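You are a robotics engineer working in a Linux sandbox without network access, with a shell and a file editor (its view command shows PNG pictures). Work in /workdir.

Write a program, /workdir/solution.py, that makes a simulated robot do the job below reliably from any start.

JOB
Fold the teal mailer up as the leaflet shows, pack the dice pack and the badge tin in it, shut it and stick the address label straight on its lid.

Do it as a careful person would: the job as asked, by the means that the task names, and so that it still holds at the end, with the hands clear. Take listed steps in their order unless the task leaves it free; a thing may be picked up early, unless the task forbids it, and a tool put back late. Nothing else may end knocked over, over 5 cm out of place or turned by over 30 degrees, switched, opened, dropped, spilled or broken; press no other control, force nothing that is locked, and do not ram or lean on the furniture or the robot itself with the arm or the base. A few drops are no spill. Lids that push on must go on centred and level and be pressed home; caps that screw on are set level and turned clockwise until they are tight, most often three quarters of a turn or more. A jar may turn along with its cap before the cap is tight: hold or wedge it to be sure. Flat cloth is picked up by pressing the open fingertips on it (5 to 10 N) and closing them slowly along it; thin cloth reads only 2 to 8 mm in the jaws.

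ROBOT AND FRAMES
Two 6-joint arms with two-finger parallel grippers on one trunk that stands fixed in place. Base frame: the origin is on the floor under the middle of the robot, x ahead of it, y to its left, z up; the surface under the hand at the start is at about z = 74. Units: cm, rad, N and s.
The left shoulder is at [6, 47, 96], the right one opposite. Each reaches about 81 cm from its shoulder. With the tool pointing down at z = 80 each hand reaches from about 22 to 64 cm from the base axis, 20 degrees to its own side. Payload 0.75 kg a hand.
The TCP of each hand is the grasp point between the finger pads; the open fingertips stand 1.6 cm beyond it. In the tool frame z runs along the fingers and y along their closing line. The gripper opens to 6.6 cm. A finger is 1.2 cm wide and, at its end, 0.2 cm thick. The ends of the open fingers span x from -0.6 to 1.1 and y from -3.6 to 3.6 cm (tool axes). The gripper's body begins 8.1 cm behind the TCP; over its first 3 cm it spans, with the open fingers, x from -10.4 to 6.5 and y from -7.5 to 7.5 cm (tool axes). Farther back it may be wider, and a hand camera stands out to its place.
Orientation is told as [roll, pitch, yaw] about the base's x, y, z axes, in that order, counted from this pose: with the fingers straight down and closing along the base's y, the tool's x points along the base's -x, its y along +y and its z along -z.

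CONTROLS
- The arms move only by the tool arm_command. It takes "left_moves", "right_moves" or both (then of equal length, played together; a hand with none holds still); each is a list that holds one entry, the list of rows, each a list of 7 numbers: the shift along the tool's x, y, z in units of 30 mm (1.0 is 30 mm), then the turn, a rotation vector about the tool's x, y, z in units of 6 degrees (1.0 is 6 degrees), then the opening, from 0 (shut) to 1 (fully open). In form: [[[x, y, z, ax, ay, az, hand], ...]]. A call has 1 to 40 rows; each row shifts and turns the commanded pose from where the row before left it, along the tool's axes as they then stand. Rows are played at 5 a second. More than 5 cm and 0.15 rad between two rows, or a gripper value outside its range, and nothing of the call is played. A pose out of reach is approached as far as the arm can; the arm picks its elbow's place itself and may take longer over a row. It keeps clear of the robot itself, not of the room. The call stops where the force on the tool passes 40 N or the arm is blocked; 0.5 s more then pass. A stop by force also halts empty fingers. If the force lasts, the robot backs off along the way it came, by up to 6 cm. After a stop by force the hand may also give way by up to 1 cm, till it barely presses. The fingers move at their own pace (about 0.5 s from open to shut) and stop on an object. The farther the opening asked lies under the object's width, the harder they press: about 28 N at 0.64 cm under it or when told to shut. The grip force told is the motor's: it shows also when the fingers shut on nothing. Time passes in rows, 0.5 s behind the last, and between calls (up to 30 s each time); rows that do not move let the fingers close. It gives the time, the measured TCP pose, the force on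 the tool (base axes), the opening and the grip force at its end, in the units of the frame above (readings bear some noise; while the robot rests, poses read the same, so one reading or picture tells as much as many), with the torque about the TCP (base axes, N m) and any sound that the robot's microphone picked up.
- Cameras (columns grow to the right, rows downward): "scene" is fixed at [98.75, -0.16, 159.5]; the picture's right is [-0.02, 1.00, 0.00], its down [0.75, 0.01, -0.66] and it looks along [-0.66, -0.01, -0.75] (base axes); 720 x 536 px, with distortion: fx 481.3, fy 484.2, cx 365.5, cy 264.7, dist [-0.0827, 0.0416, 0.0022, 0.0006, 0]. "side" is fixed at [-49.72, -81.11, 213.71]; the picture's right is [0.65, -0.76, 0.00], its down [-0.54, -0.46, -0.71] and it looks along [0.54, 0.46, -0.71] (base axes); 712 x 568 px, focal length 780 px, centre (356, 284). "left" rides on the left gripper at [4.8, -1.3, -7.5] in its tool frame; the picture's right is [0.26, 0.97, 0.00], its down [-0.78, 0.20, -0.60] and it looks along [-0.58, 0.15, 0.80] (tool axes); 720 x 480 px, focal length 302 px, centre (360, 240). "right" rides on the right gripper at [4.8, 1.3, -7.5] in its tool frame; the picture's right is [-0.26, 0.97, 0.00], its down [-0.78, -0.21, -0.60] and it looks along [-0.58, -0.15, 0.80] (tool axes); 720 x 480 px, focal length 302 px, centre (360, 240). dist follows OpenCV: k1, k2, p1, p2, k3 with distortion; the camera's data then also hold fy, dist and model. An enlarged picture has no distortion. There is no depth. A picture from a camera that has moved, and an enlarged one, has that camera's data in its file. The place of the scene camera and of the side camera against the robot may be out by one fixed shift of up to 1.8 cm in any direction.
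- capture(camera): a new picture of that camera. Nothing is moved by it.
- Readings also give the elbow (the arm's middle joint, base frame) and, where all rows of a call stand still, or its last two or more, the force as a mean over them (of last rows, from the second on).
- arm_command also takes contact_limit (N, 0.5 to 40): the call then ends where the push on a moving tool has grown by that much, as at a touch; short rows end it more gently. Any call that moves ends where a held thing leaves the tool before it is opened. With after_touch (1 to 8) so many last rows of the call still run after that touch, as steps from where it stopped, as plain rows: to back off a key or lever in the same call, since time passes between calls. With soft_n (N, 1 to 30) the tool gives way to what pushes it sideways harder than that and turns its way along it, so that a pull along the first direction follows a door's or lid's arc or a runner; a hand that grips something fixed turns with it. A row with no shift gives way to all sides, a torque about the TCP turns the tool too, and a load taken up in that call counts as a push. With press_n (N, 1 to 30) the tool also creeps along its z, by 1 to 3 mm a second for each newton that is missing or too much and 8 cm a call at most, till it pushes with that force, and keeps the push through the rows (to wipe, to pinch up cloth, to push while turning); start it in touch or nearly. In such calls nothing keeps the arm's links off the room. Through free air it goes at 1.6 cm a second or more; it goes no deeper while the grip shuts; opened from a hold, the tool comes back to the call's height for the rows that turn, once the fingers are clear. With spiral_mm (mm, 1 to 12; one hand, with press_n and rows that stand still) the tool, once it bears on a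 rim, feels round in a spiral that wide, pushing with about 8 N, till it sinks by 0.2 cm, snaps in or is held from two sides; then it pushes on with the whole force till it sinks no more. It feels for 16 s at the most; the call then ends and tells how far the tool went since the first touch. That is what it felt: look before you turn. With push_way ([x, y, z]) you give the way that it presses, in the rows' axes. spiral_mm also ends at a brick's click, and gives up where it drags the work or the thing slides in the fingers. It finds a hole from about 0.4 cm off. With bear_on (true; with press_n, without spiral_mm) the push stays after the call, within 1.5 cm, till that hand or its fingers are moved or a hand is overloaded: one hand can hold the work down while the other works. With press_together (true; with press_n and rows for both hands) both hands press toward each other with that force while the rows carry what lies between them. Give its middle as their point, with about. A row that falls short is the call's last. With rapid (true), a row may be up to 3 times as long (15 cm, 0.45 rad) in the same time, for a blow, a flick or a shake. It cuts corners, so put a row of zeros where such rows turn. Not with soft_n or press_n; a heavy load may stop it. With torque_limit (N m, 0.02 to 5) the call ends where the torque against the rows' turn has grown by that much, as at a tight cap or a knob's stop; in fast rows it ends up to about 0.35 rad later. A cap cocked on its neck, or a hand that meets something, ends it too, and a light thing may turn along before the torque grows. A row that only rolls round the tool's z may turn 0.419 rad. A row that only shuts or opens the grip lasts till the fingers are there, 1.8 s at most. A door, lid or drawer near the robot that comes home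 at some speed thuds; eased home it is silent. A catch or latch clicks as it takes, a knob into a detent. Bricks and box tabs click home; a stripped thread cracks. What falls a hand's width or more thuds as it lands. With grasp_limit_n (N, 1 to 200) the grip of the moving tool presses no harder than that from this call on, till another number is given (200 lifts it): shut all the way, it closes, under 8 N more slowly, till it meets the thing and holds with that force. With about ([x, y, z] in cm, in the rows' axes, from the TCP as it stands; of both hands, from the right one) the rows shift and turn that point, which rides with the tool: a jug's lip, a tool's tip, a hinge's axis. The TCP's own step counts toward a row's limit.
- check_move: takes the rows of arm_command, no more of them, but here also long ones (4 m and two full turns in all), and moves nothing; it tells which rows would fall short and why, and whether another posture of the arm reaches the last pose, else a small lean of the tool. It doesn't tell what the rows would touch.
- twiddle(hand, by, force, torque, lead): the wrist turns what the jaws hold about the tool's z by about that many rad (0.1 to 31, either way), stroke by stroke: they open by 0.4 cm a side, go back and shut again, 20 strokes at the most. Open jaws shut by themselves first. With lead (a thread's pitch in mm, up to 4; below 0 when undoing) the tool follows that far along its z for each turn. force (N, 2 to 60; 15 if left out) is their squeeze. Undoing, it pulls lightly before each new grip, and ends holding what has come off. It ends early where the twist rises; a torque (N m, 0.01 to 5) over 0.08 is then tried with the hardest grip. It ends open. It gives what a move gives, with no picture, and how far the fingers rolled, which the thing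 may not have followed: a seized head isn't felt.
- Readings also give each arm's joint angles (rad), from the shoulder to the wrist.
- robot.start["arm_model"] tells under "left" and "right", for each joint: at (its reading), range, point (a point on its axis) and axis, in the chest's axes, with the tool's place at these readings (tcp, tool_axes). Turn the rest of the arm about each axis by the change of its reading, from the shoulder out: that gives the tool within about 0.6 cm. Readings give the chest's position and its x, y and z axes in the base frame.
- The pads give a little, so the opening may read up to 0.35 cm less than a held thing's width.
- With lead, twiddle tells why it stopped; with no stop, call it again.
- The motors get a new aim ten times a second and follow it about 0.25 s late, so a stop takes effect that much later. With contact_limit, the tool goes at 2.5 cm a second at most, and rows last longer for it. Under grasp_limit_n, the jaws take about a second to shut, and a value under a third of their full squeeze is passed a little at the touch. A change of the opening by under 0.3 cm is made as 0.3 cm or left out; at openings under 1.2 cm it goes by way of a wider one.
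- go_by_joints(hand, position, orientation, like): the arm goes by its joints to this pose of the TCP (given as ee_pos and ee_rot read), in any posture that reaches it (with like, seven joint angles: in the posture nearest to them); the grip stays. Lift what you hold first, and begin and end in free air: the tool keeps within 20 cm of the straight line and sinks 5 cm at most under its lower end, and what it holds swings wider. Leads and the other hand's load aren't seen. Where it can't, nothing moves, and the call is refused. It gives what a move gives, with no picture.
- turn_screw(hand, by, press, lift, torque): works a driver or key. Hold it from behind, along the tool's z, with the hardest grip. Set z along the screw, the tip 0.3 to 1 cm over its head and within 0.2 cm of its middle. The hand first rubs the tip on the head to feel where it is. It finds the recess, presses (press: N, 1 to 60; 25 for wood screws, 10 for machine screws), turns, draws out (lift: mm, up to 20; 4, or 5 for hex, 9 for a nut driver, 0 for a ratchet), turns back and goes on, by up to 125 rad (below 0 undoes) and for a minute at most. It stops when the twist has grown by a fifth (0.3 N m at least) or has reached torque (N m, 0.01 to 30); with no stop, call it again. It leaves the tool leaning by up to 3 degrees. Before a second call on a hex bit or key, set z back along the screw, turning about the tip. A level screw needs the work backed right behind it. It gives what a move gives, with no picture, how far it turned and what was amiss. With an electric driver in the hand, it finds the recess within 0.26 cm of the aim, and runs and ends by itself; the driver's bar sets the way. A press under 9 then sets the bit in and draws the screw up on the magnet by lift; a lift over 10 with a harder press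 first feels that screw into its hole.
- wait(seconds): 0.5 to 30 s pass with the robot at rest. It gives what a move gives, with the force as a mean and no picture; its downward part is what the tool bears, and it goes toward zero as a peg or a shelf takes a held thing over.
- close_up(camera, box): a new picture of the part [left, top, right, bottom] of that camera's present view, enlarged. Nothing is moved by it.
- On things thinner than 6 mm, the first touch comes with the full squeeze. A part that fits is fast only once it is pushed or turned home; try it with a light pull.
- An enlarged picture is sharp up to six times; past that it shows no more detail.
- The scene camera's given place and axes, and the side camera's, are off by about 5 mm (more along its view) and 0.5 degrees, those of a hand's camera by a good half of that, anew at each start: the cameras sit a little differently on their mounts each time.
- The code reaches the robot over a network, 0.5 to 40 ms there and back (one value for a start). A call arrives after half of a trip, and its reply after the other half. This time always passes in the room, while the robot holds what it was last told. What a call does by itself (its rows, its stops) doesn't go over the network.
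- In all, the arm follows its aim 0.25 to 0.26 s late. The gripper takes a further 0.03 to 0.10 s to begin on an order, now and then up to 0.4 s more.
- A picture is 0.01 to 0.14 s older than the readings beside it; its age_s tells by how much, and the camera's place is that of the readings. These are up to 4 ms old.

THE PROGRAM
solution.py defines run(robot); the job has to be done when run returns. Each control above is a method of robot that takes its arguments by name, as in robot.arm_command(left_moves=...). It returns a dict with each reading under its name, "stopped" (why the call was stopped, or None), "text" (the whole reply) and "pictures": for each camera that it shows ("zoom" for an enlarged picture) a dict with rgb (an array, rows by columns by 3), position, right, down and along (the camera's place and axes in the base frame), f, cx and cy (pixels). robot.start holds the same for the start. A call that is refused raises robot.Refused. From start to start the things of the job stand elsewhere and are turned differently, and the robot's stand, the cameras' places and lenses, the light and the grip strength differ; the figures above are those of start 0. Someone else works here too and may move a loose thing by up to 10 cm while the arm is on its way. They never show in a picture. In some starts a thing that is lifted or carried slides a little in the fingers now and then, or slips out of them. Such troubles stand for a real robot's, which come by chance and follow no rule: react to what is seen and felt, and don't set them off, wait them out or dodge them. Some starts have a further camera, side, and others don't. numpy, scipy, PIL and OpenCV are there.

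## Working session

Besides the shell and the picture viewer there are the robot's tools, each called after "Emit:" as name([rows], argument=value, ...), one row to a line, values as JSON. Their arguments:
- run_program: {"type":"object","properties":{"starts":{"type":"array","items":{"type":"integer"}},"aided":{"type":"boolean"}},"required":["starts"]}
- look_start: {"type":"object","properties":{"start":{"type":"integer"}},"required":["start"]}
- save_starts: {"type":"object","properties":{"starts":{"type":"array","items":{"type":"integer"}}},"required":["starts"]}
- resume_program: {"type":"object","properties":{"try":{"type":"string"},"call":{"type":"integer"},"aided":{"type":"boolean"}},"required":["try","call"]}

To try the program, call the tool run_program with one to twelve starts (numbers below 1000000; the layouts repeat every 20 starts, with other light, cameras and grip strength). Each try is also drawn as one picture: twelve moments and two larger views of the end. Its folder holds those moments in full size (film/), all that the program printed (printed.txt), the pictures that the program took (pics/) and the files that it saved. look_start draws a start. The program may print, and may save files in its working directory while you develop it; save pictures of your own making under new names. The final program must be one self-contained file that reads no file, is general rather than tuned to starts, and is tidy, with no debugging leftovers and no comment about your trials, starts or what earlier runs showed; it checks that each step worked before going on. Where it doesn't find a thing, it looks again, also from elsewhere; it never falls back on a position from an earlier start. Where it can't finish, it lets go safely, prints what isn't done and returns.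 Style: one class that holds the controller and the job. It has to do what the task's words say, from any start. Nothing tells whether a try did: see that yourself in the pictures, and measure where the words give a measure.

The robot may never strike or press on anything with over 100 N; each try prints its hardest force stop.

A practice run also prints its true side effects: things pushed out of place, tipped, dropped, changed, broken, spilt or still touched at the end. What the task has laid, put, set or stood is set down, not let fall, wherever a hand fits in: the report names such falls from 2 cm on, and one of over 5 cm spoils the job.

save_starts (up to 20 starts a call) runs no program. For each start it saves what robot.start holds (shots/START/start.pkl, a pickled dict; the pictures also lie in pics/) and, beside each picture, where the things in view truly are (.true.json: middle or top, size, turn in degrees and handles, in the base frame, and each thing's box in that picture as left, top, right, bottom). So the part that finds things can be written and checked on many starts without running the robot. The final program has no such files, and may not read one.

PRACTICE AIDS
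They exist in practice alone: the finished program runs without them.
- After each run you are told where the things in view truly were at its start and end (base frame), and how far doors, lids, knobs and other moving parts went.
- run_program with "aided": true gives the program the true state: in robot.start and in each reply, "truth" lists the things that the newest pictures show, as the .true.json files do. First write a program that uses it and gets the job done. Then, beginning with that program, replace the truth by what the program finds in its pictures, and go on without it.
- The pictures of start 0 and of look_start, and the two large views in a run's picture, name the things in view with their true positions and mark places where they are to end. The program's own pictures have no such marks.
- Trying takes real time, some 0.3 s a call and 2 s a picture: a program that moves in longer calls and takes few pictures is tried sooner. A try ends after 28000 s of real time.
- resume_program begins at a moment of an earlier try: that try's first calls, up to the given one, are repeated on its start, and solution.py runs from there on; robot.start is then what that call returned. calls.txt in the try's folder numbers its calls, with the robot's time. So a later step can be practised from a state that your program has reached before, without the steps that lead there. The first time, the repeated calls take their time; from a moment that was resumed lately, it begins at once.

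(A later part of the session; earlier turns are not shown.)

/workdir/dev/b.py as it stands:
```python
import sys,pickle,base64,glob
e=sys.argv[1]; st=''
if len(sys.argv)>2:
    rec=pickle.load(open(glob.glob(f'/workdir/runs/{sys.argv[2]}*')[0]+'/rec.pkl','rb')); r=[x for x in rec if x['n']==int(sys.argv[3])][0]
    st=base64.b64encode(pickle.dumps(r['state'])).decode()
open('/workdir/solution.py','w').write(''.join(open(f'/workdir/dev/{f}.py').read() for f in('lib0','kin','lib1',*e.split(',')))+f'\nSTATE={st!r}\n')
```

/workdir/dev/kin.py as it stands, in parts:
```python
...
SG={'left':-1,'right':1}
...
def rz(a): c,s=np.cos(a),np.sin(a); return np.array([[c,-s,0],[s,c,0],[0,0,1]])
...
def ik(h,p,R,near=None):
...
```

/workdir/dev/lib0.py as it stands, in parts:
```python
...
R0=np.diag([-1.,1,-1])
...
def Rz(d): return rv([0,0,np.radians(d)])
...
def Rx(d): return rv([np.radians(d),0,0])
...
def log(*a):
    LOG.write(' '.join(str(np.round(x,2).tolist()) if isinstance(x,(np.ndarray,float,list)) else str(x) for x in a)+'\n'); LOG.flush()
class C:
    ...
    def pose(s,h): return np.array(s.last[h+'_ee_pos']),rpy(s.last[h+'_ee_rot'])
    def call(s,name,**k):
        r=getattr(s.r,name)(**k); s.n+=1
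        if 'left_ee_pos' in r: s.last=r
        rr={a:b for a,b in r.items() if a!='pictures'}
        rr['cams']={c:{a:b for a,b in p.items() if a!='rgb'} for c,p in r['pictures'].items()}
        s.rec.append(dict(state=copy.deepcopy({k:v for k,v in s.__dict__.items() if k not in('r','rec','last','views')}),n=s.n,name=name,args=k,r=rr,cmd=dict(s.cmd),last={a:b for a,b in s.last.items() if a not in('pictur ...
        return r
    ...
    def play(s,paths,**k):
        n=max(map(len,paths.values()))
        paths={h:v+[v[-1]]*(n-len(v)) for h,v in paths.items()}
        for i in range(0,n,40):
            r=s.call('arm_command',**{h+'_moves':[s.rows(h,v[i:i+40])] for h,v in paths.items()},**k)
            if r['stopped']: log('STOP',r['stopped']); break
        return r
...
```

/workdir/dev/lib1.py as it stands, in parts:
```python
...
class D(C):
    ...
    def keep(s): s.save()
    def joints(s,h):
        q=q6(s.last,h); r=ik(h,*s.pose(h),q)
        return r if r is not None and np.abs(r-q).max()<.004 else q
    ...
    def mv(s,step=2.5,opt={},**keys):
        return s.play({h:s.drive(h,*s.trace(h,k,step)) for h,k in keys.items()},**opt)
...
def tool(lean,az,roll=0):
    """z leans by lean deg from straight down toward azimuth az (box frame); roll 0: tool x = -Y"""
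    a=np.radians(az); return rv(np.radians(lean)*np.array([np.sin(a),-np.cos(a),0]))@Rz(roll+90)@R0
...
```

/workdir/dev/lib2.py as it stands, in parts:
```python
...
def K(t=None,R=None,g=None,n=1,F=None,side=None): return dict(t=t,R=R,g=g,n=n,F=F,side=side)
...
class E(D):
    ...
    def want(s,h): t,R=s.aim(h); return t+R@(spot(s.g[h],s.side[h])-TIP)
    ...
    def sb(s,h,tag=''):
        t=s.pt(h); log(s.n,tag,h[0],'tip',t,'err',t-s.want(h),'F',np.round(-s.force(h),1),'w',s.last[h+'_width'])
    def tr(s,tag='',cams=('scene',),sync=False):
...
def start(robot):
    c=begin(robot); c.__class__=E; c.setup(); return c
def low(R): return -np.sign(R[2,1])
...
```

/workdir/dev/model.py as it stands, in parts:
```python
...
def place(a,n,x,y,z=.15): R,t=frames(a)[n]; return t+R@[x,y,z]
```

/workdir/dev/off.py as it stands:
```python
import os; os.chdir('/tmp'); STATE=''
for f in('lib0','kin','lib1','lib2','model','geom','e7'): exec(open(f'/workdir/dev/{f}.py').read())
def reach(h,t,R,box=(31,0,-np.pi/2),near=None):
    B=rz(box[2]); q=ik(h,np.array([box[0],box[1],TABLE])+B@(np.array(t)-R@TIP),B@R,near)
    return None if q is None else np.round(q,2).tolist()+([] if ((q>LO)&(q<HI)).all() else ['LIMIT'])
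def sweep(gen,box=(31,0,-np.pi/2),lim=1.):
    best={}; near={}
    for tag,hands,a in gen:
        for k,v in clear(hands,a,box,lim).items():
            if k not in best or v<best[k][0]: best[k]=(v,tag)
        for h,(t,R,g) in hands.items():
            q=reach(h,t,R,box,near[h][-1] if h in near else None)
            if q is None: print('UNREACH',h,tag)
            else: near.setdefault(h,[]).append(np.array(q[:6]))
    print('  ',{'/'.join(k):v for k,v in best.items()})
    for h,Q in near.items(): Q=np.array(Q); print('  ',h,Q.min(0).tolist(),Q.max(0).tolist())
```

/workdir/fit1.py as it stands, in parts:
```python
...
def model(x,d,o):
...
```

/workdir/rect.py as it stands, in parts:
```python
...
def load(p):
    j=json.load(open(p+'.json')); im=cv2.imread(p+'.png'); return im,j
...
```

```bash
cd /workdir; cat >> dev/lib2.py <<'EOF'
class Stop(Exception): pass
def _play(s,paths,**k):
    r=C.play(s,paths,**k)
    if r['stopped']:
        for h in paths: s.cmd[h]=s.pose(h); s.q[h]=s.joints(h); s.F[h]=np.zeros(3)
        raise Stop(r['stopped'])
    return r
E.play=_play
EOF
cat > dev/e7.py <<'EOF'
Z=np.array([0,0,1.])
def hand(s): return 'right' if s>0 else 'left'
def inw(s,lean,roll=0): return tool(lean,180 if s>0 else 0,roll)
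def unflip(c):
    for h in H:
        if c.q[h][4]<0:
            c.mv(**{h:[K(c.want(h)+[0,0,8])]})
            q=ik(h,[33,-24.*SG[h],98],R0); c.call('go_by_joints',hand=h,position=[33,-24.*SG[h],98],orientation=[0,0,0],like=list(map(float,np.insert(q,2,0))))
            c.cmd[h]=(np.array([33,-24.*SG[h],98]),R0); c.q[h]=c.joints(h); log('unflip',c.q[h])
def drag(c,goal,X=7,Y=0,lean=30):
    c.mv(**{hand(s):[K((s*(X+2),Y,8),inw(s,lean),0,side=0),K((s*X,Y,1.5)),K((s*X,Y,.35),n=2),K(F=(0,0,-5))] for s in(-1,1)})
    P={s:c.pt(hand(s))*[1,1,0]+Z*.35 for s in(-1,1)}
    o,B=c.B(); d=B.T@np.r_[np.array(goal[:2])-c.box[:2],0]; a=goal[2]-c.box[2]; n=int(max(2,np.linalg.norm(d)/.8,abs(a)/.06))
    c.mv(**{hand(s):[K(d*u+rz(a*u)@P[s],rz(a*u)@inw(s,lean)) for u in np.arange(1,n+1)/n] for s in(-1,1)})
    c.box=np.array(goal,float)
    for h in H: c.F[h]=np.array([0,0,-5.])
    for i in range(4):
        e={s:(P[s]-c.pt(hand(s)))*[1,1,0] for s in(-1,1)}; log('drag err',e[-1],e[1])
        if max(np.linalg.norm(v) for v in e.values())<.4: break
        c.mv(**{hand(s):[K(F=c.F[hand(s)]+1.5*e[s],n=2)] for s in(-1,1)})
    c.mv(**{hand(s):[K(F=(0,0,-5),n=2),K(F=0),K(P[s]+Z*1.2,n=2),K(P[s]+[s*3,0,7])] for s in(-1,1)})
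    c.tr('dragged',sync=True)
def hold(c,s,p,lean=35,F=15,R=None,up=7):
    h=hand(s); R=inw(s,lean) if R is None else R; c.mv(**{h:[K((*p,up),R,0,side=0),K((*p,1.3)),K((*p,.32),n=3),K(F=(0,0,-F))]})
def unhold(c,s,up=7):
    h=hand(s); p=c.want(h); c.mv(**{h:[K(F=(0,0,-4),n=2),K(F=0),K(p+Z,n=2),K(p+Z*up)]})
def pry(c,h,hinge,d,L,top=50,lean=22,N=3.5,g=.4,R=None):
    """hinge point, d = horizontal unit vector from edge toward hinge"""
    hinge=np.array(hinge,float); d=np.array(d,float); az=np.degrees(np.arctan2(d[1],d[0]))
    R=tool(lean,az,az if abs(az)<100 else az-180) if R is None else R; e=hinge-d*L
    arc=lambda a:K(hinge-d*(L+.05)*np.cos(a)+Z*(L+.05)*np.sin(a),F=N*(d*np.cos(a)-Z*np.sin(a)))
    c.mv(**{h:[K(e-d*1+Z*4,R,g,side=low(R)),K(e-d*.8+Z*.6),K(e-d*.6,n=2,F=-3*Z),K(e-d*.1,F=d*N-4*Z,n=3),K(F=d*N-Z)]+[arc(a) for a in np.radians(np.r_[4,8,np.linspace(13,top,6)])]+[K(n=3)]})
    c.sb(h,'up'); c.tr('pried')
    p=c.want(h); c.mv(**{h:[K(F=0),K(e-d+Z*p[2])]}); c.tr('let go',sync=True)
def mark(c,t): log('MARK',t,c.n)
EOF
cat > dev/e8.py <<'EOF'
def run(robot):
    c=start(robot)
    try:
        c.tr('start'); unflip(c)
        drag(c,[32,0,-np.pi/2]); mark(c,'dragged')
        hold(c,1,(5,15))
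        pry(c,'left',(-8.22,17.6,0),(1,0,0),4.92,top=55); unhold(c,1); hold(c,1,(7.8,-4),45); c.tr('',sync=True); mark(c,'wing')
        pt=lambda a:place(a,'wingL',-10.3,17.3)
        R=tool(50,0); t=pt(dict(wingL=40))
        c.mv(left=[K((-14.5,17.3,1),R,.5),K((-14,17.3,.35)),K((-11,17.3,.35),n=3),K(t,g=.45,side=0,n=2),K(g=0,n=4),K(n=2)]); c.sb('left'); c.tr('pinched',('scene','left'))
        def key(b,l,w): return K(pt(dict(back=b,lid=l,wingL=w)),Rx(b+l)@tool(90-w,0))
        c.mv(left=[key(b,0,np.interp(b,[0,30,80],[40,40,5])) for b in range(5,101,5)]); c.sb('left'); c.tr('100')
        for b in(115,130,140,150):
            c.mv(left=[key(b,100-b,5)]); c.sb('left'); c.tr(str(b))
        mark(c,'folded')
    finally: c.keep()
EOF
python3 dev/b.py lib2,model,e7,e8 010 20
```

```text
(no output)
```

Emit:
resume_program(try="runs/010_start14", call=20, aided=true)

```text
start 14: the program ran to its end; ended at 87 s after 31 calls; force stops 0; side effects: mailer is still touched; mailer left dust is still touched; picture: runs/018_start14/film.png
truly, at the start (base frame, cm): teal mailer middle [32.6, 1.7, 74.1], turned -103.0 degrees; dice pack middle [39.8, 39.2, 74.9], turned -36.0 degrees; teal mailer inside top [33.0, 1.7, 74.3], turned -103.0 degrees; badge tin middle [49.3, 39.2, 74.8], turned -11.0 degrees; address label middle [34.6, -36.4, 81.5], turned -88.0 degrees; teal mailer right back ear middle [38.1, -11.1, 74.1], turned to 0.0 degrees (shut 90.0, open 0.0); teal mailer right outer wall middle [29.9, -10.3, 74.1], turned to -0.0 degrees (shut 90.0, open 0.0); teal mailer right wall top middle [29.2, -13.5, 74.1], turned to 0.0 degrees (shut 90.0, open 0.0); teal mailer right inner wall middle [28.5, -16.6, 74.1], turned to 0.0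 degrees (shut 90.0, open 0.0); teal mailer back wall middle [40.7, -0.1, 74.1], turned to -0.0 degrees (shut 90.0, open 0.0); teal mailer right front ear middle [22.1, -7.6, 74.1], turned to -0.0 degrees (shut 90.0, open 0.0); teal mailer right lid wing middle [46.5, -12.0, 74.1], turned to 0.0 degrees (shut 90.0, open 0.0); teal mailer left inner wall middle [36.6, 20.1, 74.1], turned to 0.0 degrees (shut 90.0, open 0.0); teal mailer left wall top middle [35.9, 17.0, 74.1], turned to 0.0 degrees (shut 90.0, open 0.0); teal mailer lid middle [48.7, -1.8, 74.1], turned to -0.0 degrees (shut 90.0, open 0.0); teal mailer front wall middle [24.4, 3.5, 74.1], turned to 0.0 degrees (shut 90.0, open 0.0)
truly, at the end (base frame, cm): teal mailer middle [33.1, 0.7, 74.1], turned -95.0 degrees; dice pack middle [39.8, 39.2, 74.9], turned -36.0 degrees; teal mailer inside top [33.5, 0.7, 74.3], turned -95.0 degrees; badge tin middle [49.3, 39.2, 74.8], turned -11.0 degrees; address label middle [34.6, -36.4, 81.5], turned -88.0 degrees; teal mailer left lid wing middle [37.3, 10.7, 85.1], turned to 6.1 degrees (shut 90.0, open 0.0); teal mailer right front ear middle [24.0, -9.9, 74.3], turned to 1.4 degrees (shut 90.0, open 0.0); teal mailer right outer wall middle [32.1, -11.5, 74.2], turned to 1.0 degrees (shut 90.0, open 0.0); teal mailer right wall top middle [31.8, -14.8, 74.3], turned to -0.0 degrees (shut 90.0, open 0.0); teal mailer right back ear middle [37.2, -11.0, 76.9], turned to -0.5 degrees (shut 90.0, open 0.0); teal mailer left back ear middle [39.1, 11.6, 76.9], turned to 0.1 degrees (shut 90.0, open 0.0); teal mailer front wall middle [24.8, 1.4, 74.2], turned to 1.4 degrees (shut 90.0, open 0.0); teal mailer right inner wall middle [31.5, -18.0, 74.3],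 turned to -0.0 degrees (shut 90.0, open 0.0); teal mailer right lid wing middle [35.8, -9.9, 85.2], turned to 0.2 degrees (shut 90.0, open 0.0); teal mailer lid middle [36.6, 0.4, 85.1], turned to 5.1 degrees (shut 90.0, open 0.0); teal mailer left outer wall middle [34.1, 13.0, 74.2], turned to 0.0 degrees (shut 90.0, open 0.0)
truly, parts that move: teal mailer right back ear turns from 90 (shut) to 0 (open) degrees: 0 at the start, -0.5 to 0.2 on the way, -0.5 at the end; teal mailer right outer wall turns from 90 (shut) to 0 (open) degrees: -0 at the start, -0 to 1.6 on the way, 1 at the end; teal mailer right wall top turns from 90 (shut) to 0 (open) degrees: 0 at the start, 0 to 0 on the way, -0 at the end; teal mailer right inner wall turns from 90 (shut) to 0 (open) degrees: 0 at the start, 0 to 0 on the way, -0 at the end; teal mailer back wall turns from 90 (shut) to 0 (open) degrees: -0 at the start, -0.1 to 87 on the way, 87 at the end; teal mailer right front ear turns from 90 (shut) to 0 (open) degrees: -0 at the start, -0 to 1.4 on the way, 1.4 at the end; teal mailer right lid wing turns from 90 (shut) to 0 (open) degrees: 0 at the start, 0 to 0.2 on the way, 0.2 at the end; teal mailer left inner wall turns from 90 (shut) to 0 (open) degrees: 0 at the start, 0 to 0 on the way, -0 at the end
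```

```bash
cd /workdir; dev/l; dev/m . 3 420 crop=160,120,560,400 '0*scene'
```

```text
/workdir/runs/018_start14
21 TRUTH start t 39.2 [32.6 1.7 74.1] -103.0 0 
gauge [-0.52 -0.03 0.01]
unflip [0.7 0.04 1.82 0 1.3 0.71]
drag err [0.67 -0.58 0] [0.26 0.86 0.0]
drag err [0.01 0.61 0] [0.24 0.47 0.0]
drag err [0.03 0.47 0] [0.03 0.11 0.0]
drag err [0.15 0.23 0] [-0.09 -0.05 0.0]
30 TRUTH dragged t 55.5 [33.3 0.4 74.1] -97.0 0 
MARK dragged 30
32 up l tip [-9.54 16.41 4.04] err [1.53 -1.19 -0.03] F [-0.3 0.1 0.4] w 2.66
33 TRUTH pried t 65.5 [33.3 0.4 74.2] -97.0 0 llw=17.9
35 TRUTH let go t 66.7 [33.3 0.4 74.2] -97.0 0 llw=17.9
38 TRUTH  t 72.9 [33.4 0.5 74.1] -97.0 0 llw=17.9
MARK wing 38
39  l tip [-9.78 17.55 1.67] err [0.04 0.25 0.18] F [-0.1 -0.3 -0.3] w 0.17
41 TRUTH pinched t 77.0 [33.4 0.5 74.2] -97.0 0 llw=38.3
42  l tip [-10.71 3.92 12.27] err [-0.42 0.77 0.43] F [1.9 0.3 0.2] w 0.17
43 TRUTH 100 t 83.6 [33.1 0.7 74.3] -95.0 1 llw=4.9 rfe=1.4 row=1.6 fw=1.4 l=11.6 bw=87.0
44  l tip [-10.82 2.84 12.01] err [-0.53 1.16 0.63] F [1.9 -0.1 -0.5] w 0.17
45 TRUTH 115 t 84.5 [33.1 0.7 74.2] -95.0 0 llw=5.9 rfe=1.4 row=1.0 fw=1.4 l=6.5
46  l tip [-10.81 2.6 11.95] err [-0.52 2.21 1.4] F [2.7 -0.3 1.7] w 0.17
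47 TRUTH 130 t 85.4 [33.1 0.7 74.1] -95.0 0 llw=6.2 rfe=1.4 row=1.0 fw=1.4 l=5.8
48  l tip [-10.8 2.47 11.92] err [-0.5 2.8 2.1] F [3.7 0 3.6] w 0.17
49 TRUTH 140 t 86.2 [33.1 0.7 74.1] -95.0 0 llw=6.1 rfe=1.4 row=1.0 fw=1.4 l=5.3
50  l tip [-10.79 2.44 11.91] err [-0.5 3.36 2.93] F [4.2 -0.1 5.7] w 0.17
51 TRUTH 150 t 87.0 [33.1 0.7 74.1] -95.0 0 llw=6.1 rfe=1.4 row=1.0 fw=1.4 l=5.1
MARK folded 51
```

```bash
cd /workdir
cat > dev/e8.py <<'EOF'
def run(robot):
    c=start(robot)
    try:
        c.tr('start'); unflip(c)
        drag(c,[32,0,-np.pi/2],X=17.5); mark(c,'dragged')
        hold(c,1,(5,15))
        pry(c,'left',(-8.22,17.6,0),(1,0,0),4.92,top=38,lean=25); unhold(c,1); hold(c,1,(15.3,0),40,F=18); c.tr('',sync=True); mark(c,'wing')
        pt=lambda a:place(a,'wingL',-10.5,18.2)
        R=tool(52,0); t=pt(dict(wingL=38))
        c.mv(left=[K((-14.5,18.2,1),R,.5),K((-14,18.2,.25)),K((-11.5,18.2,.3),n=3),K(t,g=.45,side=0,n=2),K(g=0,n=4),K(n=2)]); c.sb('left'); c.tr('pinched',('scene','left'))
        def key(b,l,w): return K(pt(dict(back=b,lid=l,wingL=w)),Rx(b+l)@tool(90-w,0))
        for b0,b1 in((5,30),(35,60),(65,100),(105,125),(130,140)):
            c.mv(left=[key(b,0,np.interp(b,[0,30,80],[38,35,3])) for b in range(b0,b1+1,5)]); c.sb('left'); c.tr(str(b1))
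        c.call('wait',seconds=6); c.tr('held')
        c.mv(left=[key(b,0,3) for b in range(135,84,-5)]); c.mv(left=[K(g=.7,n=2),K(c.want('left')-[6,0,0])]); c.tr('free'); unhold(c,1); c.tr('free',sync=True)
        mark(c,'folded')
    finally: c.keep()
EOF
python3 dev/b.py lib2,model,e7,e8 010 20
```

```text
(no output)
```

Emit:
resume_program(try="runs/010_start14", call=20, aided=true)

```text
start 14: the program ran to its end; ended at 100 s after 37 calls; force stops 0; side effects: none; picture: runs/019_start14/film.png
truly, at the start (base frame, cm): teal mailer middle [32.6, 1.7, 74.1], turned -103.0 degrees; dice pack middle [39.8, 39.2, 74.9], turned -36.0 degrees; teal mailer inside top [33.0, 1.7, 74.3], turned -103.0 degrees; badge tin middle [49.3, 39.2, 74.8], turned -11.0 degrees; address label middle [34.6, -36.4, 81.5], turned -88.0 degrees; teal mailer right back ear middle [38.1, -11.1, 74.1], turned to 0.0 degrees (shut 90.0, open 0.0); teal mailer right outer wall middle [29.9, -10.3, 74.1], turned to -0.0 degrees (shut 90.0, open 0.0); teal mailer right wall top middle [29.2, -13.5, 74.1], turned to 0.0 degrees (shut 90.0, open 0.0); teal mailer right inner wall middle [28.5, -16.6, 74.1], turned to 0.0 degrees (shut 90.0, open 0.0); teal mailer back wall middle [40.7, -0.1, 74.1], turned to -0.0 degrees (shut 90.0, open 0.0); teal mailer right front ear middle [22.1, -7.6, 74.1], turned to -0.0 degrees (shut 90.0, open 0.0); teal mailer right lid wing middle [46.5, -12.0, 74.1], turned to 0.0 degrees (shut 90.0, open 0.0); teal mailer left inner wall middle [36.6, 20.1, 74.1], turned to 0.0 degrees (shut 90.0, open 0.0); teal mailer left wall top middle [35.9, 17.0, 74.1], turned to 0.0 degrees (shut 90.0, open 0.0); teal mailer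 lid middle [48.7, -1.8, 74.1], turned to -0.0 degrees (shut 90.0, open 0.0); teal mailer front wall middle [24.4, 3.5, 74.1], turned to 0.0 degrees (shut 90.0, open 0.0)
truly, at the end (base frame, cm): teal mailer middle [32.9, 0.5, 74.2], turned -92.0 degrees; dice pack middle [39.8, 39.2, 74.9], turned -36.0 degrees; teal mailer inside top [33.3, 0.5, 74.3], turned -92.0 degrees; badge tin middle [49.3, 39.2, 74.8], turned -11.0 degrees; address label middle [34.6, -36.4, 81.5], turned -88.0 degrees; teal mailer right wall top middle [32.3, -15.1, 74.1], turned to 0.0 degrees (shut 90.0, open 0.0); teal mailer right inner wall middle [32.2, -18.3, 74.2], turned to 0.5 degrees (shut 90.0, open 0.0); teal mailer right outer wall middle [32.4, -11.8, 74.2], turned to -0.0 degrees (shut 90.0, open 0.0); teal mailer left lid wing middle [49.8, 10.3, 74.2], turned to 0.0 degrees (shut 90.0, open 0.0); teal mailer right back ear middle [40.7, -11.1, 74.2], turned to 0.2 degrees (shut 90.0, open 0.0); teal mailer right front ear middle [24.2, -10.5, 74.2], turned to 0.0 degrees (shut 90.0, open 0.0); teal mailer left back ear middle [41.5, 11.6, 74.2], turned to 0.1 degrees (shut 90.0, open 0.0); teal mailer left inner wall middle [33.5, 19.3, 74.2], turned to 0.1 degrees (shut 90.0, open 0.0); teal mailer left wall top middle [33.4, 16.1, 74.2], turned to -0.1 degrees (shut 90.0, open 0.0); teal mailer left outer wall middle [33.3, 12.8, 74.2], turned to 0.0 degrees (shut 90.0, open 0.0); teal mailer right lid wing middle [49.1, -10.4, 74.2], turned to 0.3 degrees (shut 90.0, open 0.0)
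truly, parts that move: teal mailer right back ear turns from 90 (shut) to 0 (open) degrees: 0 at the start, 0 to 0.2 on the way, 0.2 at the end; teal mailer right outer wall turns from 90 (shut) to 0 (open) degrees: -0 at the start, -0.1 to 0.1 on the way, -0 at the end; teal mailer right wall top turns from 90 (shut) to 0 (open) degrees: 0 at the start, -0.3 to 0 on the way, 0 at the end; teal mailer right inner wall turns from 90 (shut) to 0 (open) degrees: 0 at the start, 0 to 0.5 on the way, 0.5 at the end; teal mailer back wall turns from 90 (shut) to 0 (open) degrees: -0 at the start, -0.1 to -0 on the way, -0 at the end; teal mailer right front ear turns from 90 (shut) to 0 (open) degrees: -0 at the start, -0 to -0 on the way, 0 at the end; teal mailer right lid wing turns from 90 (shut) to 0 (open) degrees: 0 at the start, 0 to 0.3 on the way, 0.3 at the end; teal mailer left inner wall turns from 90 (shut) to 0 (open) degrees: 0 at the start, 0 to 0.1 on the way, 0.1 at the end
```

```bash
cd /workdir; dev/l; dev/m . 4 330 crop=160,120,560,400 '0*scene'
```

```text
/workdir/runs/019_start14
21 TRUTH start t 39.2 [32.6 1.7 74.1] -103.0 0 
gauge [-0.52 -0.03 0.01]
unflip [0.7 0.04 1.82 0 1.3 0.71]
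drag err [0.45 -0.24 0.0] [0.12 0.7 0.0]
drag err [0.35 -0.26 0.0] [0.08 0.58 0.0]
drag err [0.16 0.24 0.0] [0.01 0.34 0.0]
29 TRUTH dragged t 54.8 [32.6 0.3 74.2] -92.0 0 
MARK dragged 29
31 up l tip [-10.44 16.51 3.2] err [1.69 -1.09 0.14] F [0.2 0.0 -1.2] w 2.62
32 TRUTH pried t 65.0 [32.6 0.3 74.2] -92.0 0 
34 TRUTH let go t 66.2 [32.6 0.3 74.2] -92.0 0 
37 TRUTH  t 72.4 [32.7 0.4 74.2] -92.0 0 
MARK wing 37
38  l tip [-10.04 18.36 1.62] err [-0.02 0.16 0.06] F [-0.4 -0.7 0.7] w 0.0
40 TRUTH pinched t 76.4 [32.7 0.4 74.2] -92.0 0 
41  l tip [-10.19 15.92 7.88] err [-0.1 0.09 0.2] F [-0.2 -0.4 1.4] w 0.0
42 TRUTH 30 t 78.3 [32.7 0.4 74.2] -92.0 0 
43  l tip [-10.28 11.47 11.59] err [0.14 0.21 0.04] F [-1.0 -1.0 1.9] w 0.0
44 TRUTH 60 t 81.3 [32.7 0.4 74.2] -92.0 0 
45  l tip [-10.47 3.28 12.87] err [0.02 0.22 0.14] F [0.5 0.2 0.2] w 0.0
46 TRUTH 100 t 84.3 [32.7 0.4 74.2] -92.0 0 
47  l tip [-10.49 3.24 12.87] err [0.0 5.28 2.3] F [9.4 0.5 17.5] w 0.0
48 TRUTH 125 t 85.1 [32.7 0.4 74.2] -92.0 0 
49  l tip [-10.46 3.31 12.99] err [0.04 7.79 4.7] F [12.8 -1.4 31.1] w 0.0
50 TRUTH 140 t 86.0 [32.7 0.4 74.2] -92.0 0 
52 TRUTH held t 92.5 [32.7 0.4 74.2] -92.0 0 
55 TRUTH free t 97.3 [32.7 0.4 74.2] -92.0 0 
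57 TRUTH free t 99.8 [32.9 0.5 74.2] -92.0 0 
MARK folded 57
```

```bash
cd /workdir; python3 - <<'EOF'
import pickle
rec=pickle.load(open('runs/019_start14/rec.pkl','rb'))
for r in rec:
    if r['n']==47: print(r['r']['stopped'],[k for k in r['r'] if not k.startswith(('left','right'))]); print('\n'.join(l for l in r['r']['text'].split('\n') if not l.startswith(('right_','chest')))[:1200])
EOF
cat > dev/e8.py <<'EOF'
def trial(c,e,L,key,lean,N,D,N2,top=1.0,n=3):
    h='left'; d=np.array([1.,0,0]); e=np.array(e,float); R=tool(lean,0)
    c.mv(**{h:[K(e-d*1+Z*1.5,R,.5,side=c.sd),K(e-d*.7+Z*.5),K(e-d*.5,n=2,F=-2*Z),K(e-d*.1,F=d*N-2*Z,n=2),K(F=d*N-D*Z,n=2)]}); a=c.pt(h)-e
    c.mv(**{h:[K(F=d*N2-Z*1,n=2)]+[K(e+Z*z+d*(L-np.sqrt(L**2-z*z)-.1),F=d*N2-Z*N2*z/L) for z in np.linspace(0,top,n+1)[1:]]}); b=c.pt(h)-e
    T={t['name']:t for t in c.call('capture',camera='scene')['truth']}
    if 'teal mailer '+key not in T: T.update({t['name']:t for t in c.call('capture',camera='left')['truth']})
    m=T['teal mailer']; th=T.get('teal mailer '+key,{}).get('now',-99)
    log(key[5:],lean,N,D,'touch',a,'top',b,th,'under',float(L*np.sin(np.radians(th))-b[2]))
    c.box=np.array([*m['centre'][:2],np.radians(m['yaw'])])+c.gauge
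    c.mv(**{h:[K(e+Z*top,F=0),K(e-d*1.5+Z*top)]})
def run(robot):
    c=start(robot)
    try:
        c.sd=low(tool(20,0)); hold(c,1,(5,4),F=20)
        c.tr('start',sync=True)
        for lean in(12,22,32):
            for D in(3,8,14):
                trial(c,(-13.14,17.6,0),4.92,'left lid wing',lean,3.5,D,2.5)
                trial(c,(-21.57,0,0),5.65,'left inner wall',lean,3.5,D,2.5)
    finally: c.keep()
EOF
python3 dev/b.py lib2,model,e7,e8 019 29
```

```text
None ['stopped', 'text', 'clock', 'chest position', 'chest axes', 'truth', 'cams']
clock: 85.1
left_ee_pos: [38.1, 13.72, 87.3]
left_ee_rot: [1.635, -1.398, -3.077]
left_ft_force: [7.3, -2.6, -10.4]
left_torque: [0.3, 0.05, -0.05]
left_width: 0.0
left_finger_force: 25.8
left_joint angles: [0.428, 0.675, 0.0, 2.159, 2.108, 1.421, -3.053]
left_elbow: [27.3, 37.31, 115.71]
left hand out of reach, approached as far as the arm can: row 1 (row 1: joint 6 at its end (1 is at the shoulder); short by 1.6 cm and 0.07 rad)
left joints allow a turn about the tool's z of: [0.0, -6.109]
```

Emit:
resume_program(try="runs/019_start14", call=29, aided=true)

```text
start 14: the program ran to its end; ended at 174 s after 74 calls; force stops 0; side effects: mailer is still touched; picture: runs/020_start14/film.png
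truly, at the start (base frame, cm): teal mailer middle [32.6, 1.7, 74.1], turned -103.0 degrees; dice pack middle [39.8, 39.2, 74.9], turned -36.0 degrees; teal mailer inside top [33.0, 1.7, 74.3], turned -103.0 degrees; badge tin middle [49.3, 39.2, 74.8], turned -11.0 degrees; address label middle [34.6, -36.4, 81.5], turned -88.0 degrees; teal mailer right back ear middle [38.1, -11.1, 74.1], turned to 0.0 degrees (shut 90.0, open 0.0); teal mailer right outer wall middle [29.9, -10.3, 74.1], turned to -0.0 degrees (shut 90.0, open 0.0); teal mailer right wall top middle [29.2, -13.5, 74.1], turned to 0.0 degrees (shut 90.0, open 0.0); teal mailer right inner wall middle [28.5, -16.6, 74.1], turned to 0.0 degrees (shut 90.0, open 0.0); teal mailer back wall middle [40.7, -0.1, 74.1], turned to -0.0 degrees (shut 90.0, open 0.0); teal mailer right front ear middle [22.1, -7.6, 74.1], turned to -0.0 degrees (shut 90.0, open 0.0); teal mailer right lid wing middle [46.5, -12.0, 74.1], turned to 0.0 degrees (shut 90.0, open 0.0); teal mailer left inner wall middle [36.6, 20.1, 74.1], turned to 0.0 degrees (shut 90.0, open 0.0); teal mailer left wall top middle [35.9, 17.0, 74.1], turned to 0.0 degrees (shut 90.0, open 0.0); teal mailer lid middle [48.7, -1.8, 74.1], turned to -0.0 degrees (shut 90.0, open 0.0); teal mailer front wall middle [24.4, 3.5, 74.1], turned to 0.0 degrees (shut 90.0, open 0.0)
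truly, at the end (base frame, cm): teal mailer middle [33.4, 0.2, 74.1], turned -97.0 degrees; dice pack middle [39.8, 39.2, 74.9], turned -36.0 degrees; teal mailer inside top [33.8, 0.2, 74.3], turned -97.0 degrees; badge tin middle [49.3, 39.2, 74.8], turned -11.0 degrees; address label middle [34.6, -36.4, 81.5], turned -88.0 degrees; teal mailer left inner wall middle [35.5, 18.9, 74.3], turned to 1.2 degrees (shut 90.0, open 0.0); teal mailer right back ear middle [40.3, -12.0, 74.2], turned to 0.1 degrees (shut 90.0, open 0.0); teal mailer back wall middle [41.7, -0.7, 74.2], turned to 0.1 degrees (shut 90.0, open 0.0); teal mailer left wall top middle [35.2, 15.7, 74.2], turned to 1.1 degrees (shut 90.0, open 0.0); teal mailer right outer wall middle [32.0, -12.0, 74.2], turned to 0.1 degrees (shut 90.0, open 0.0); teal mailer right wall top middle [31.6, -15.2, 74.2], turned to -0.2 degrees (shut 90.0, open 0.0); teal mailer left outer wall middle [34.8, 12.5, 74.2], turned to 0.3 degrees (shut 90.0, open 0.0); teal mailer right lid wing middle [48.7, -11.9, 74.2], turned to 0.0 degrees (shut 90.0, open 0.0); teal mailer right inner wall middle [31.2, -18.4, 74.2], turned to 0.1 degrees (shut 90.0, open 0.0); teal mailer right front ear middle [23.9, -10.1, 74.2], turned to 0.0 degrees (shut 90.0, open 0.0); teal mailer lid middle [49.8, -1.6, 74.2], turned to -0.0 degrees (shut 90.0, open 0.0)
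truly, parts that move: teal mailer right back ear turns from 90 (shut) to 0 (open) degrees: 0 at the start, 0 to 0.1 on the way, 0.1 at the end; teal mailer right outer wall turns from 90 (shut) to 0 (open) degrees: -0 at the start, -0 to 0.1 on the way, 0.1 at the end; teal mailer right wall top turns from 90 (shut) to 0 (open) degrees: 0 at the start, -0.3 to 0 on the way, -0.2 at the end; teal mailer right inner wall turns from 90 (shut) to 0 (open) degrees: 0 at the start, 0 to 0.3 on the way, 0.1 at the end; teal mailer back wall turns from 90 (shut) to 0 (open) degrees: -0 at the start, -0 to 1.8 on the way, 0.1 at the end; teal mailer right front ear turns from 90 (shut) to 0 (open) degrees: -0 at the start, -0 to -0 on the way, 0 at the end; teal mailer right lid wing turns from 90 (shut) to 0 (open) degrees: 0 at the start, 0 to 0 on the way, 0 at the end; teal mailer left inner wall turns from 90 (shut) to 0 (open) degrees: 0 at the start, 0 to 2.7 on the way, 1.2 at the end
```

```bash
cd /workdir; dev/l
```

```text
/workdir/runs/020_start14
31 TRUTH start t 58.6 [32.7 0.3 74.1] -92.0 0 
lid wing 12 3.5 3 touch [0.14 -0.24 0.01] top [0.22 -0.15 0.9] 7.9 under -0.23
inner wall 12 3.5 3 touch [0.1 -0.1 -0.08] top [0.04 -0.13 0.91] 1.4 under -0.77
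lid wing 12 3.5 8 touch [0.24 -0.12 -0.03] top [0.31 -0.09 1.0] 7.4 under -0.37
inner wall 12 3.5 8 touch [0.06 -0.4 -0.05] top [0.15 -0.39 0.89] 2.4 under -0.65
lid wing 12 3.5 14 touch [0.36 -0.51 -0.06] top [0.48 -0.39 0.96] 8.3 under -0.25
inner wall 12 3.5 14 touch [0.14 -0.26 -0.14] top [0.16 -0.21 0.89] 2.7 under -0.62
lid wing 22 3.5 3 touch [0.31 -0.22 -0.01] top [0.47 -0.11 0.88] 8.4 under -0.16
inner wall 22 3.5 3 touch [0.21 -0.09 -0.04] top [0.19 -0.15 0.98] 1.7 under -0.81
lid wing 22 3.5 8 touch [0.4 -0.42 -0.01] top [0.59 -0.22 0.88] 4.0 under -0.54
inner wall 22 3.5 8 touch [0.18 -0.13 -0.02] top [0.25 -0.21 0.95] 2.3 under -0.72
lid wing 22 3.5 14 touch [0.28 -0.34 -0.04] top [0.47 -0.14 0.91] 8.3 under -0.2
inner wall 22 3.5 14 touch [0.04 -0.17 -0.05] top [0.21 -0.17 0.82] 1.6 under -0.66
lid wing 32 3.5 3 touch [0.33 -0.17 0.04] top [1.38 -0.52 1.26] 0 under -1.26
inner wall 32 3.5 3 touch [0.23 -0.17 -0.01] top [0.36 -0.11 1.06] 2.3 under -0.83
lid wing 32 3.5 8 touch [0.37 -0.06 0.01] top [0.57 0.07 1.26] 10.5 under -0.37
inner wall 32 3.5 8 touch [0.24 0.02 0] top [0.45 -0.04 1.07] 2.4 under -0.83
lid wing 32 3.5 14 touch [0.23 -0.13 0] top [0.4 -0.06 1.18] 10.7 under -0.26
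inner wall 32 3.5 14 touch [-0.07 -0.04 -0.02] top [0.31 -0.12 0.96] 1.8 under -0.78
```

```bash
cd /workdir; cat > dev/e8.py <<'EOF'
def trial(c,e,key,l1,D,N,l2,N2,top=.8):
    h='left'; d=np.array([1.,0,0]); e=np.array(e,float); R=tool(l1,0)
    c.mv(**{h:[K(e-d*1+Z*1.5,R,.8,side=c.sd),K(e-d*.7+Z*.5),K(e-d*.5,n=2,F=-2*Z),K(e-d*.1,F=d*N-2*Z,n=2),K(F=d*N-D*Z,n=2),K(n=2)]}); a=c.pt(h)-e
    c.mv(**{h:[K(F=d*N-Z*1,n=3),K(e+Z*.4-d*.1,n=2),K(e+Z*top-d*.1,tool(l2,0),F=d*N2)]}); b=c.pt(h)-e
    T={t['name']:t for t in c.call('capture',camera='scene')['truth']}
    if 'teal mailer '+key not in T: T.update({t['name']:t for t in c.call('capture',camera='left')['truth']})
    m=T['teal mailer']; f=T.get('teal mailer '+key,{})
    log(key[5:],l1,D,N,l2,'touch',a,'top',b,f.get('now'),'hz',float(f.get('handles',[[0,0,0]])[0][2]-74.15))
    c.box=np.array([*m['centre'][:2],np.radians(m['yaw'])])+c.gauge
    c.mv(**{h:[K(e+Z*top-d*.5,F=0),K(e-d*1.5+Z*top)]})
def run(robot):
    c=start(robot)
    try:
        c.sd=low(tool(20,0)); hold(c,1,(5,4),F=22)
        c.tr('start',sync=True)
        for l1 in(8,18,28):
            for D in(6,22):
                trial(c,(-13.14,17.6,0),'left lid wing',l1,D,4,48,2)
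                trial(c,(-21.57,0,0),'left inner wall',l1,D,4,48,2)
    finally: c.keep()
EOF
python3 dev/b.py lib2,model,e7,e8 019 29
```

```text
(no output)
```

Emit:
resume_program(try="runs/019_start14", call=29, aided=true)

```text
start 14: the program ran to its end; ended at 155 s after 50 calls; force stops 0; side effects: mailer is still touched; picture: runs/021_start14/film.png
truly, at the start (base frame, cm): teal mailer middle [32.6, 1.7, 74.1], turned -103.0 degrees; dice pack middle [39.8, 39.2, 74.9], turned -36.0 degrees; teal mailer inside top [33.0, 1.7, 74.3], turned -103.0 degrees; badge tin middle [49.3, 39.2, 74.8], turned -11.0 degrees; address label middle [34.6, -36.4, 81.5], turned -88.0 degrees; teal mailer right back ear middle [38.1, -11.1, 74.1], turned to 0.0 degrees (shut 90.0, open 0.0); teal mailer right outer wall middle [29.9, -10.3, 74.1], turned to -0.0 degrees (shut 90.0, open 0.0); teal mailer right wall top middle [29.2, -13.5, 74.1], turned to 0.0 degrees (shut 90.0, open 0.0); teal mailer right inner wall middle [28.5, -16.6, 74.1], turned to 0.0 degrees (shut 90.0, open 0.0); teal mailer back wall middle [40.7, -0.1, 74.1], turned to -0.0 degrees (shut 90.0, open 0.0); teal mailer right front ear middle [22.1, -7.6, 74.1], turned to -0.0 degrees (shut 90.0, open 0.0); teal mailer right lid wing middle [46.5, -12.0, 74.1], turned to 0.0 degrees (shut 90.0, open 0.0); teal mailer left inner wall middle [36.6, 20.1, 74.1], turned to 0.0 degrees (shut 90.0, open 0.0); teal mailer left wall top middle [35.9, 17.0, 74.1], turned to 0.0 degrees (shut 90.0, open 0.0); teal mailer lid middle [48.7, -1.8, 74.1], turned to -0.0 degrees (shut 90.0, open 0.0); teal mailer front wall middle [24.4, 3.5, 74.1], turned to 0.0 degrees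 (shut 90.0, open 0.0)
truly, at the end (base frame, cm): teal mailer middle [33.3, 0.2, 74.1], turned -96.0 degrees; dice pack middle [39.8, 39.2, 74.9], turned -36.0 degrees; teal mailer inside top [33.7, 0.1, 74.3], turned -96.0 degrees; badge tin middle [49.3, 39.2, 74.8], turned -11.0 degrees; address label middle [34.6, -36.4, 81.5], turned -88.0 degrees; teal mailer left inner wall middle [35.4, 18.9, 74.3], turned to 1.2 degrees (shut 90.0, open 0.0); teal mailer right back ear middle [40.2, -12.0, 74.2], turned to 0.1 degrees (shut 90.0, open 0.0); teal mailer back wall middle [41.7, -0.7, 74.1], turned to 0.1 degrees (shut 90.0, open 0.0); teal mailer right outer wall middle [32.0, -12.0, 74.2], turned to 0.1 degrees (shut 90.0, open 0.0); teal mailer left wall top middle [35.1, 15.7, 74.2], turned to 1.1 degrees (shut 90.0, open 0.0); teal mailer right wall top middle [31.6, -15.3, 74.2], turned to -0.2 degrees (shut 90.0, open 0.0); teal mailer left outer wall middle [34.7, 12.4, 74.2], turned to 0.3 degrees (shut 90.0, open 0.0); teal mailer right lid wing middle [48.7, -12.0, 74.2], turned to 0.0 degrees (shut 90.0, open 0.0); teal mailer right inner wall middle [31.2, -18.5, 74.2], turned to 0.1 degrees (shut 90.0, open 0.0); teal mailer right front ear middle [23.9, -10.2, 74.2], turned to 0.0 degrees (shut 90.0, open 0.0); teal mailer lid middle [49.8, -1.7, 74.2], turned to 0.2 degrees (shut 90.0, open 0.0)
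truly, parts that move: teal mailer right back ear turns from 90 (shut) to 0 (open) degrees: 0 at the start, 0 to 0.1 on the way, 0.1 at the end; teal mailer right outer wall turns from 90 (shut) to 0 (open) degrees: -0 at the start, -0 to 0.1 on the way, 0.1 at the end; teal mailer right wall top turns from 90 (shut) to 0 (open) degrees: 0 at the start, -0.2 to 0 on the way, -0.2 at the end; teal mailer right inner wall turns from 90 (shut) to 0 (open) degrees: 0 at the start, 0 to 0.2 on the way, 0.1 at the end; teal mailer back wall turns from 90 (shut) to 0 (open) degrees: -0 at the start, -0 to 2.5 on the way, 0.1 at the end; teal mailer right front ear turns from 90 (shut) to 0 (open) degrees: -0 at the start, -0 to -0 on the way, 0 at the end; teal mailer right lid wing turns from 90 (shut) to 0 (open) degrees: 0 at the start, 0 to 0 on the way, 0 at the end; teal mailer left inner wall turns from 90 (shut) to 0 (open) degrees: 0 at the start, 0 to 1.9 on the way, 1.2 at the end
```

```bash
cd /workdir; dev/l
```

```text
/workdir/runs/021_start14
31 TRUTH start t 58.6 [32.7 0.3 74.1] -92.0 0 
lid wing 8 6 4 48 touch [0.28 -0.33 -0.1] top [0.99 -0.4 1.23] 0.7 hz 0.05
inner wall 8 6 4 48 touch [0.04 -0.22 -0.07] top [0.39 -0.1 1.0] 1.1 hz 0.25
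lid wing 8 22 4 48 touch [0.17 -0.14 -0.05] top [0.42 -0.17 0.95] 7.3 hz 1.15
inner wall 8 22 4 48 touch [0.07 -0.39 -0.08] top [0.39 -0.1 0.96] 1.6 hz 1.15
lid wing 18 6 4 48 touch [0.23 -0.28 -0.01] top [1.12 -0.43 1.22] 0.2 hz 0.05
inner wall 18 6 4 48 touch [0.1 -0.26 -0.04] top [0.42 -0.11 0.99] 1.8 hz 1.25
lid wing 18 22 4 48 touch [0.13 -0.27 -0.05] top [1.13 -0.58 1.25] 0.5 hz 0.05
inner wall 18 22 4 48 touch [0.05 -0.35 -0.07] top [0.41 -0.1 1.04] 1.7 hz 1.25
lid wing 28 6 4 48 touch [0.42 -0.47 0.01] top [1.04 -0.52 1.3] 0.4 hz 0.05
inner wall 28 6 4 48 touch [0.2 -0.35 -0.11] top [0.39 -0.06 1.05] 1.8 hz 1.25
lid wing 28 22 4 48 touch [0.41 -0.45 -0.06] top [1.4 -0.65 1.24] 0.2 hz 0.05
inner wall 28 22 4 48 touch [0.16 -0.22 -0.03] top [0.43 -0.14 1.04] 1.9 hz 1.35
```

```bash
cd /workdir; cat > dev/e8.py <<'EOF'
def trial(c,e,L,key,lean,yaw,tilt,D,N,top=1.15):
    h='left'; d=np.array([1.,0,0]); e=np.array(e,float); R=Rz(yaw)@Rx(tilt*np.sign(yaw))@tool(lean,0); e=e-d*.5*abs(np.sin(np.radians(yaw)))
    c.mv(**{h:[K(e-d*1+Z*1.5,R,.8,side=c.sd),K(e-d*.7+Z*.5),K(e-d*.5,n=2,F=-2*Z),K(e-d*.1,F=d*N-2*Z,n=2),K(F=d*N-D*Z,n=2)]}); a=c.pt(h)-e
    c.mv(**{h:[K(F=d*N-Z*1,n=2)]+[K(e+Z*z+d*(L-np.sqrt(L**2-z*z)-.1),F=d*N-Z*N*z/L) for z in np.linspace(0,top,4)[1:]]+[K(n=3)]}); b=c.pt(h)-e
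    T={t['name']:t for t in c.call('capture',camera='scene')['truth']}
    if 'teal mailer '+key not in T: T.update({t['name']:t for t in c.call('capture',camera='left')['truth']})
    m=T['teal mailer']; th=T.get('teal mailer '+key,{}).get('now',0)
    log(lean,yaw,D,'z0',a[2],'x',b[0],'z',b[2],th,'under',float(L*np.sin(np.radians(th))-b[2]))
    c.box=np.array([*m['centre'][:2],np.radians(m['yaw'])])+c.gauge
    c.mv(**{h:[K(e+Z*top-d*.5,F=0),K(e-d*1.5+Z*top)]})
def run(robot):
    c=start(robot)
    try:
        c.sd=low(tool(20,0)); hold(c,1,(4,16),F=18)
        c.tr('start',sync=True)
        for lean in(8,16,24):
            for yaw in(0,25,-25):
                for D in(5,16): trial(c,(-13.14,17.6,0),4.92,'left lid wing',lean,yaw,6,D,4)
    finally: c.keep()
EOF
python3 dev/b.py lib2,model,e7,e8 019 29
```

```text
(no output)
```

Emit:
resume_program(try="runs/019_start14", call=29, aided=true)

```text
start 14: the program ran to its end; ended at 173 s after 74 calls; force stops 0; side effects: mailer lid is still touched; picture: runs/022_start14/film.png
truly, at the start (base frame, cm): teal mailer middle [32.6, 1.7, 74.1], turned -103.0 degrees; dice pack middle [39.8, 39.2, 74.9], turned -36.0 degrees; teal mailer inside top [33.0, 1.7, 74.3], turned -103.0 degrees; badge tin middle [49.3, 39.2, 74.8], turned -11.0 degrees; address label middle [34.6, -36.4, 81.5], turned -88.0 degrees; teal mailer right back ear middle [38.1, -11.1, 74.1], turned to 0.0 degrees (shut 90.0, open 0.0); teal mailer right outer wall middle [29.9, -10.3, 74.1], turned to -0.0 degrees (shut 90.0, open 0.0); teal mailer right wall top middle [29.2, -13.5, 74.1], turned to 0.0 degrees (shut 90.0, open 0.0); teal mailer right inner wall middle [28.5, -16.6, 74.1], turned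 to 0.0 degrees (shut 90.0, open 0.0); teal mailer back wall middle [40.7, -0.1, 74.1], turned to -0.0 degrees (shut 90.0, open 0.0); teal mailer right front ear middle [22.1, -7.6, 74.1], turned to -0.0 degrees (shut 90.0, open 0.0); teal mailer right lid wing middle [46.5, -12.0, 74.1], turned to 0.0 degrees (shut 90.0, open 0.0); teal mailer left inner wall middle [36.6, 20.1, 74.1], turned to 0.0 degrees (shut 90.0, open 0.0); teal mailer left wall top middle [35.9, 17.0, 74.1], turned to 0.0 degrees (shut 90.0, open 0.0); teal mailer lid middle [48.7, -1.8, 74.1], turned to -0.0 degrees (shut 90.0, open 0.0); teal mailer front wall middle [24.4, 3.5, 74.1], turned to 0.0 degrees (shut 90.0, open 0.0)
truly, at the end (base frame, cm): teal mailer middle [33.5, 0.8, 74.2], turned -97.0 degrees; dice pack middle [39.8, 39.2, 74.9], turned -36.0 degrees; teal mailer inside top [33.9, 0.8, 74.3], turned -97.0 degrees; badge tin middle [49.3, 39.2, 74.8], turned -11.0 degrees; address label middle [34.6, -36.4, 81.5], turned -88.0 degrees; teal mailer left lid wing middle [51.3, 9.0, 74.5], turned to 10.2 degrees (shut 90.0, open 0.0); teal mailer lid middle [50.0, -1.2, 74.1], turned to 0.1 degrees (shut 90.0, open 0.0); teal mailer right lid wing middle [48.8, -11.5, 74.2], turned to 0.5 degrees (shut 90.0, open 0.0); teal mailer back wall middle [41.8, -0.2, 74.1], turned to -0.1 degrees (shut 90.0, open 0.0); teal mailer tuck flap middle [57.7, -2.1, 74.2], turned to 0.1 degrees (shut 90.0, open 0.0); teal mailer left back ear middle [43.1, 11.1, 74.2], turned to 0.1 degrees (shut 90.0, open 0.0); teal mailer right back ear middle [40.3, -11.5, 74.2], turned to 0.2 degrees (shut 90.0, open 0.0); teal mailer left outer wall middle [35.0, 13.0, 74.2], turned to 0.0 degrees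 (shut 90.0, open 0.0); teal mailer left wall top middle [35.4, 16.3, 74.2], turned to -0.1 degrees (shut 90.0, open 0.0); teal mailer right outer wall middle [32.1, -11.4, 74.2], turned to 0.1 degrees (shut 90.0, open 0.0); teal mailer left inner wall middle [35.8, 19.5, 74.2], turned to 0.1 degrees (shut 90.0, open 0.0)
truly, parts that move: teal mailer right back ear turns from 90 (shut) to 0 (open) degrees: 0 at the start, 0 to 0.2 on the way, 0.2 at the end; teal mailer right outer wall turns from 90 (shut) to 0 (open) degrees: -0 at the start, -0 to 0.1 on the way, 0.1 at the end; teal mailer right wall top turns from 90 (shut) to 0 (open) degrees: 0 at the start, -0.2 to 0 on the way, -0.2 at the end; teal mailer right inner wall turns from 90 (shut) to 0 (open) degrees: 0 at the start, 0 to 0.2 on the way, 0.2 at the end; teal mailer back wall turns from 90 (shut) to 0 (open) degrees: -0 at the start, -0.1 to -0 on the way, -0.1 at the end; teal mailer right front ear turns from 90 (shut) to 0 (open) degrees: -0 at the start, -0 to -0 on the way, 0 at the end; teal mailer right lid wing turns from 90 (shut) to 0 (open) degrees: 0 at the start, 0 to 0.5 on the way, 0.5 at the end; teal mailer left inner wall turns from 90 (shut) to 0 (open) degrees: 0 at the start, 0 to 0.1 on the way, 0.1 at the end
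```

```bash
cd /workdir; dev/l
```

```text
/workdir/runs/022_start14
31 TRUTH start t 59.0 [32.7 0.3 74.2] -92.0 0 
8 0 5 z0 -0.13 x 0.3 z 0.97 11.2 under -0.02
8 0 16 z0 -0.05 x 0.34 z 0.78 9.2 under 0.0
8 25 5 z0 0.04 x 0.24 z 0.98 10.8 under -0.06
8 25 16 z0 0.01 x 0.25 z 0.92 10.2 under -0.05
8 -25 5 z0 0.02 x 0.47 z 1.23 13.3 under -0.1
8 -25 16 z0 -0.07 x 0.21 z 0.92 9.7 under -0.09
16 0 5 z0 -0.01 x 0.36 z 1.29 14.9 under -0.02
16 0 16 z0 -0.04 x 0.42 z 1.0 11.3 under -0.03
16 25 5 z0 0.02 x 0.4 z 0.85 10.5 under 0.05
16 25 16 z0 0.01 x 0.42 z 1.07 12.7 under 0.01
16 -25 5 z0 0.07 x 0.3 z 1.1 13.2 under 0.02
16 -25 16 z0 0.0 x 0.45 z 1.08 12.0 under -0.06
24 0 5 z0 -0.02 x 0.37 z 1.13 13.8 under 0.04
24 0 16 z0 -0.03 x 0.5 z 1.43 16.4 under -0.04
24 25 5 z0 0.03 x 0.36 z 1.01 12.6 under 0.07
24 25 16 z0 0.01 x 0.34 z 0.95 12.3 under 0.1
24 -25 5 z0 0.06 x 0.57 z 1.54 18.4 under 0.02
24 -25 16 z0 0.02 x 0.85 z 2.15 29.4 under 0.27
```

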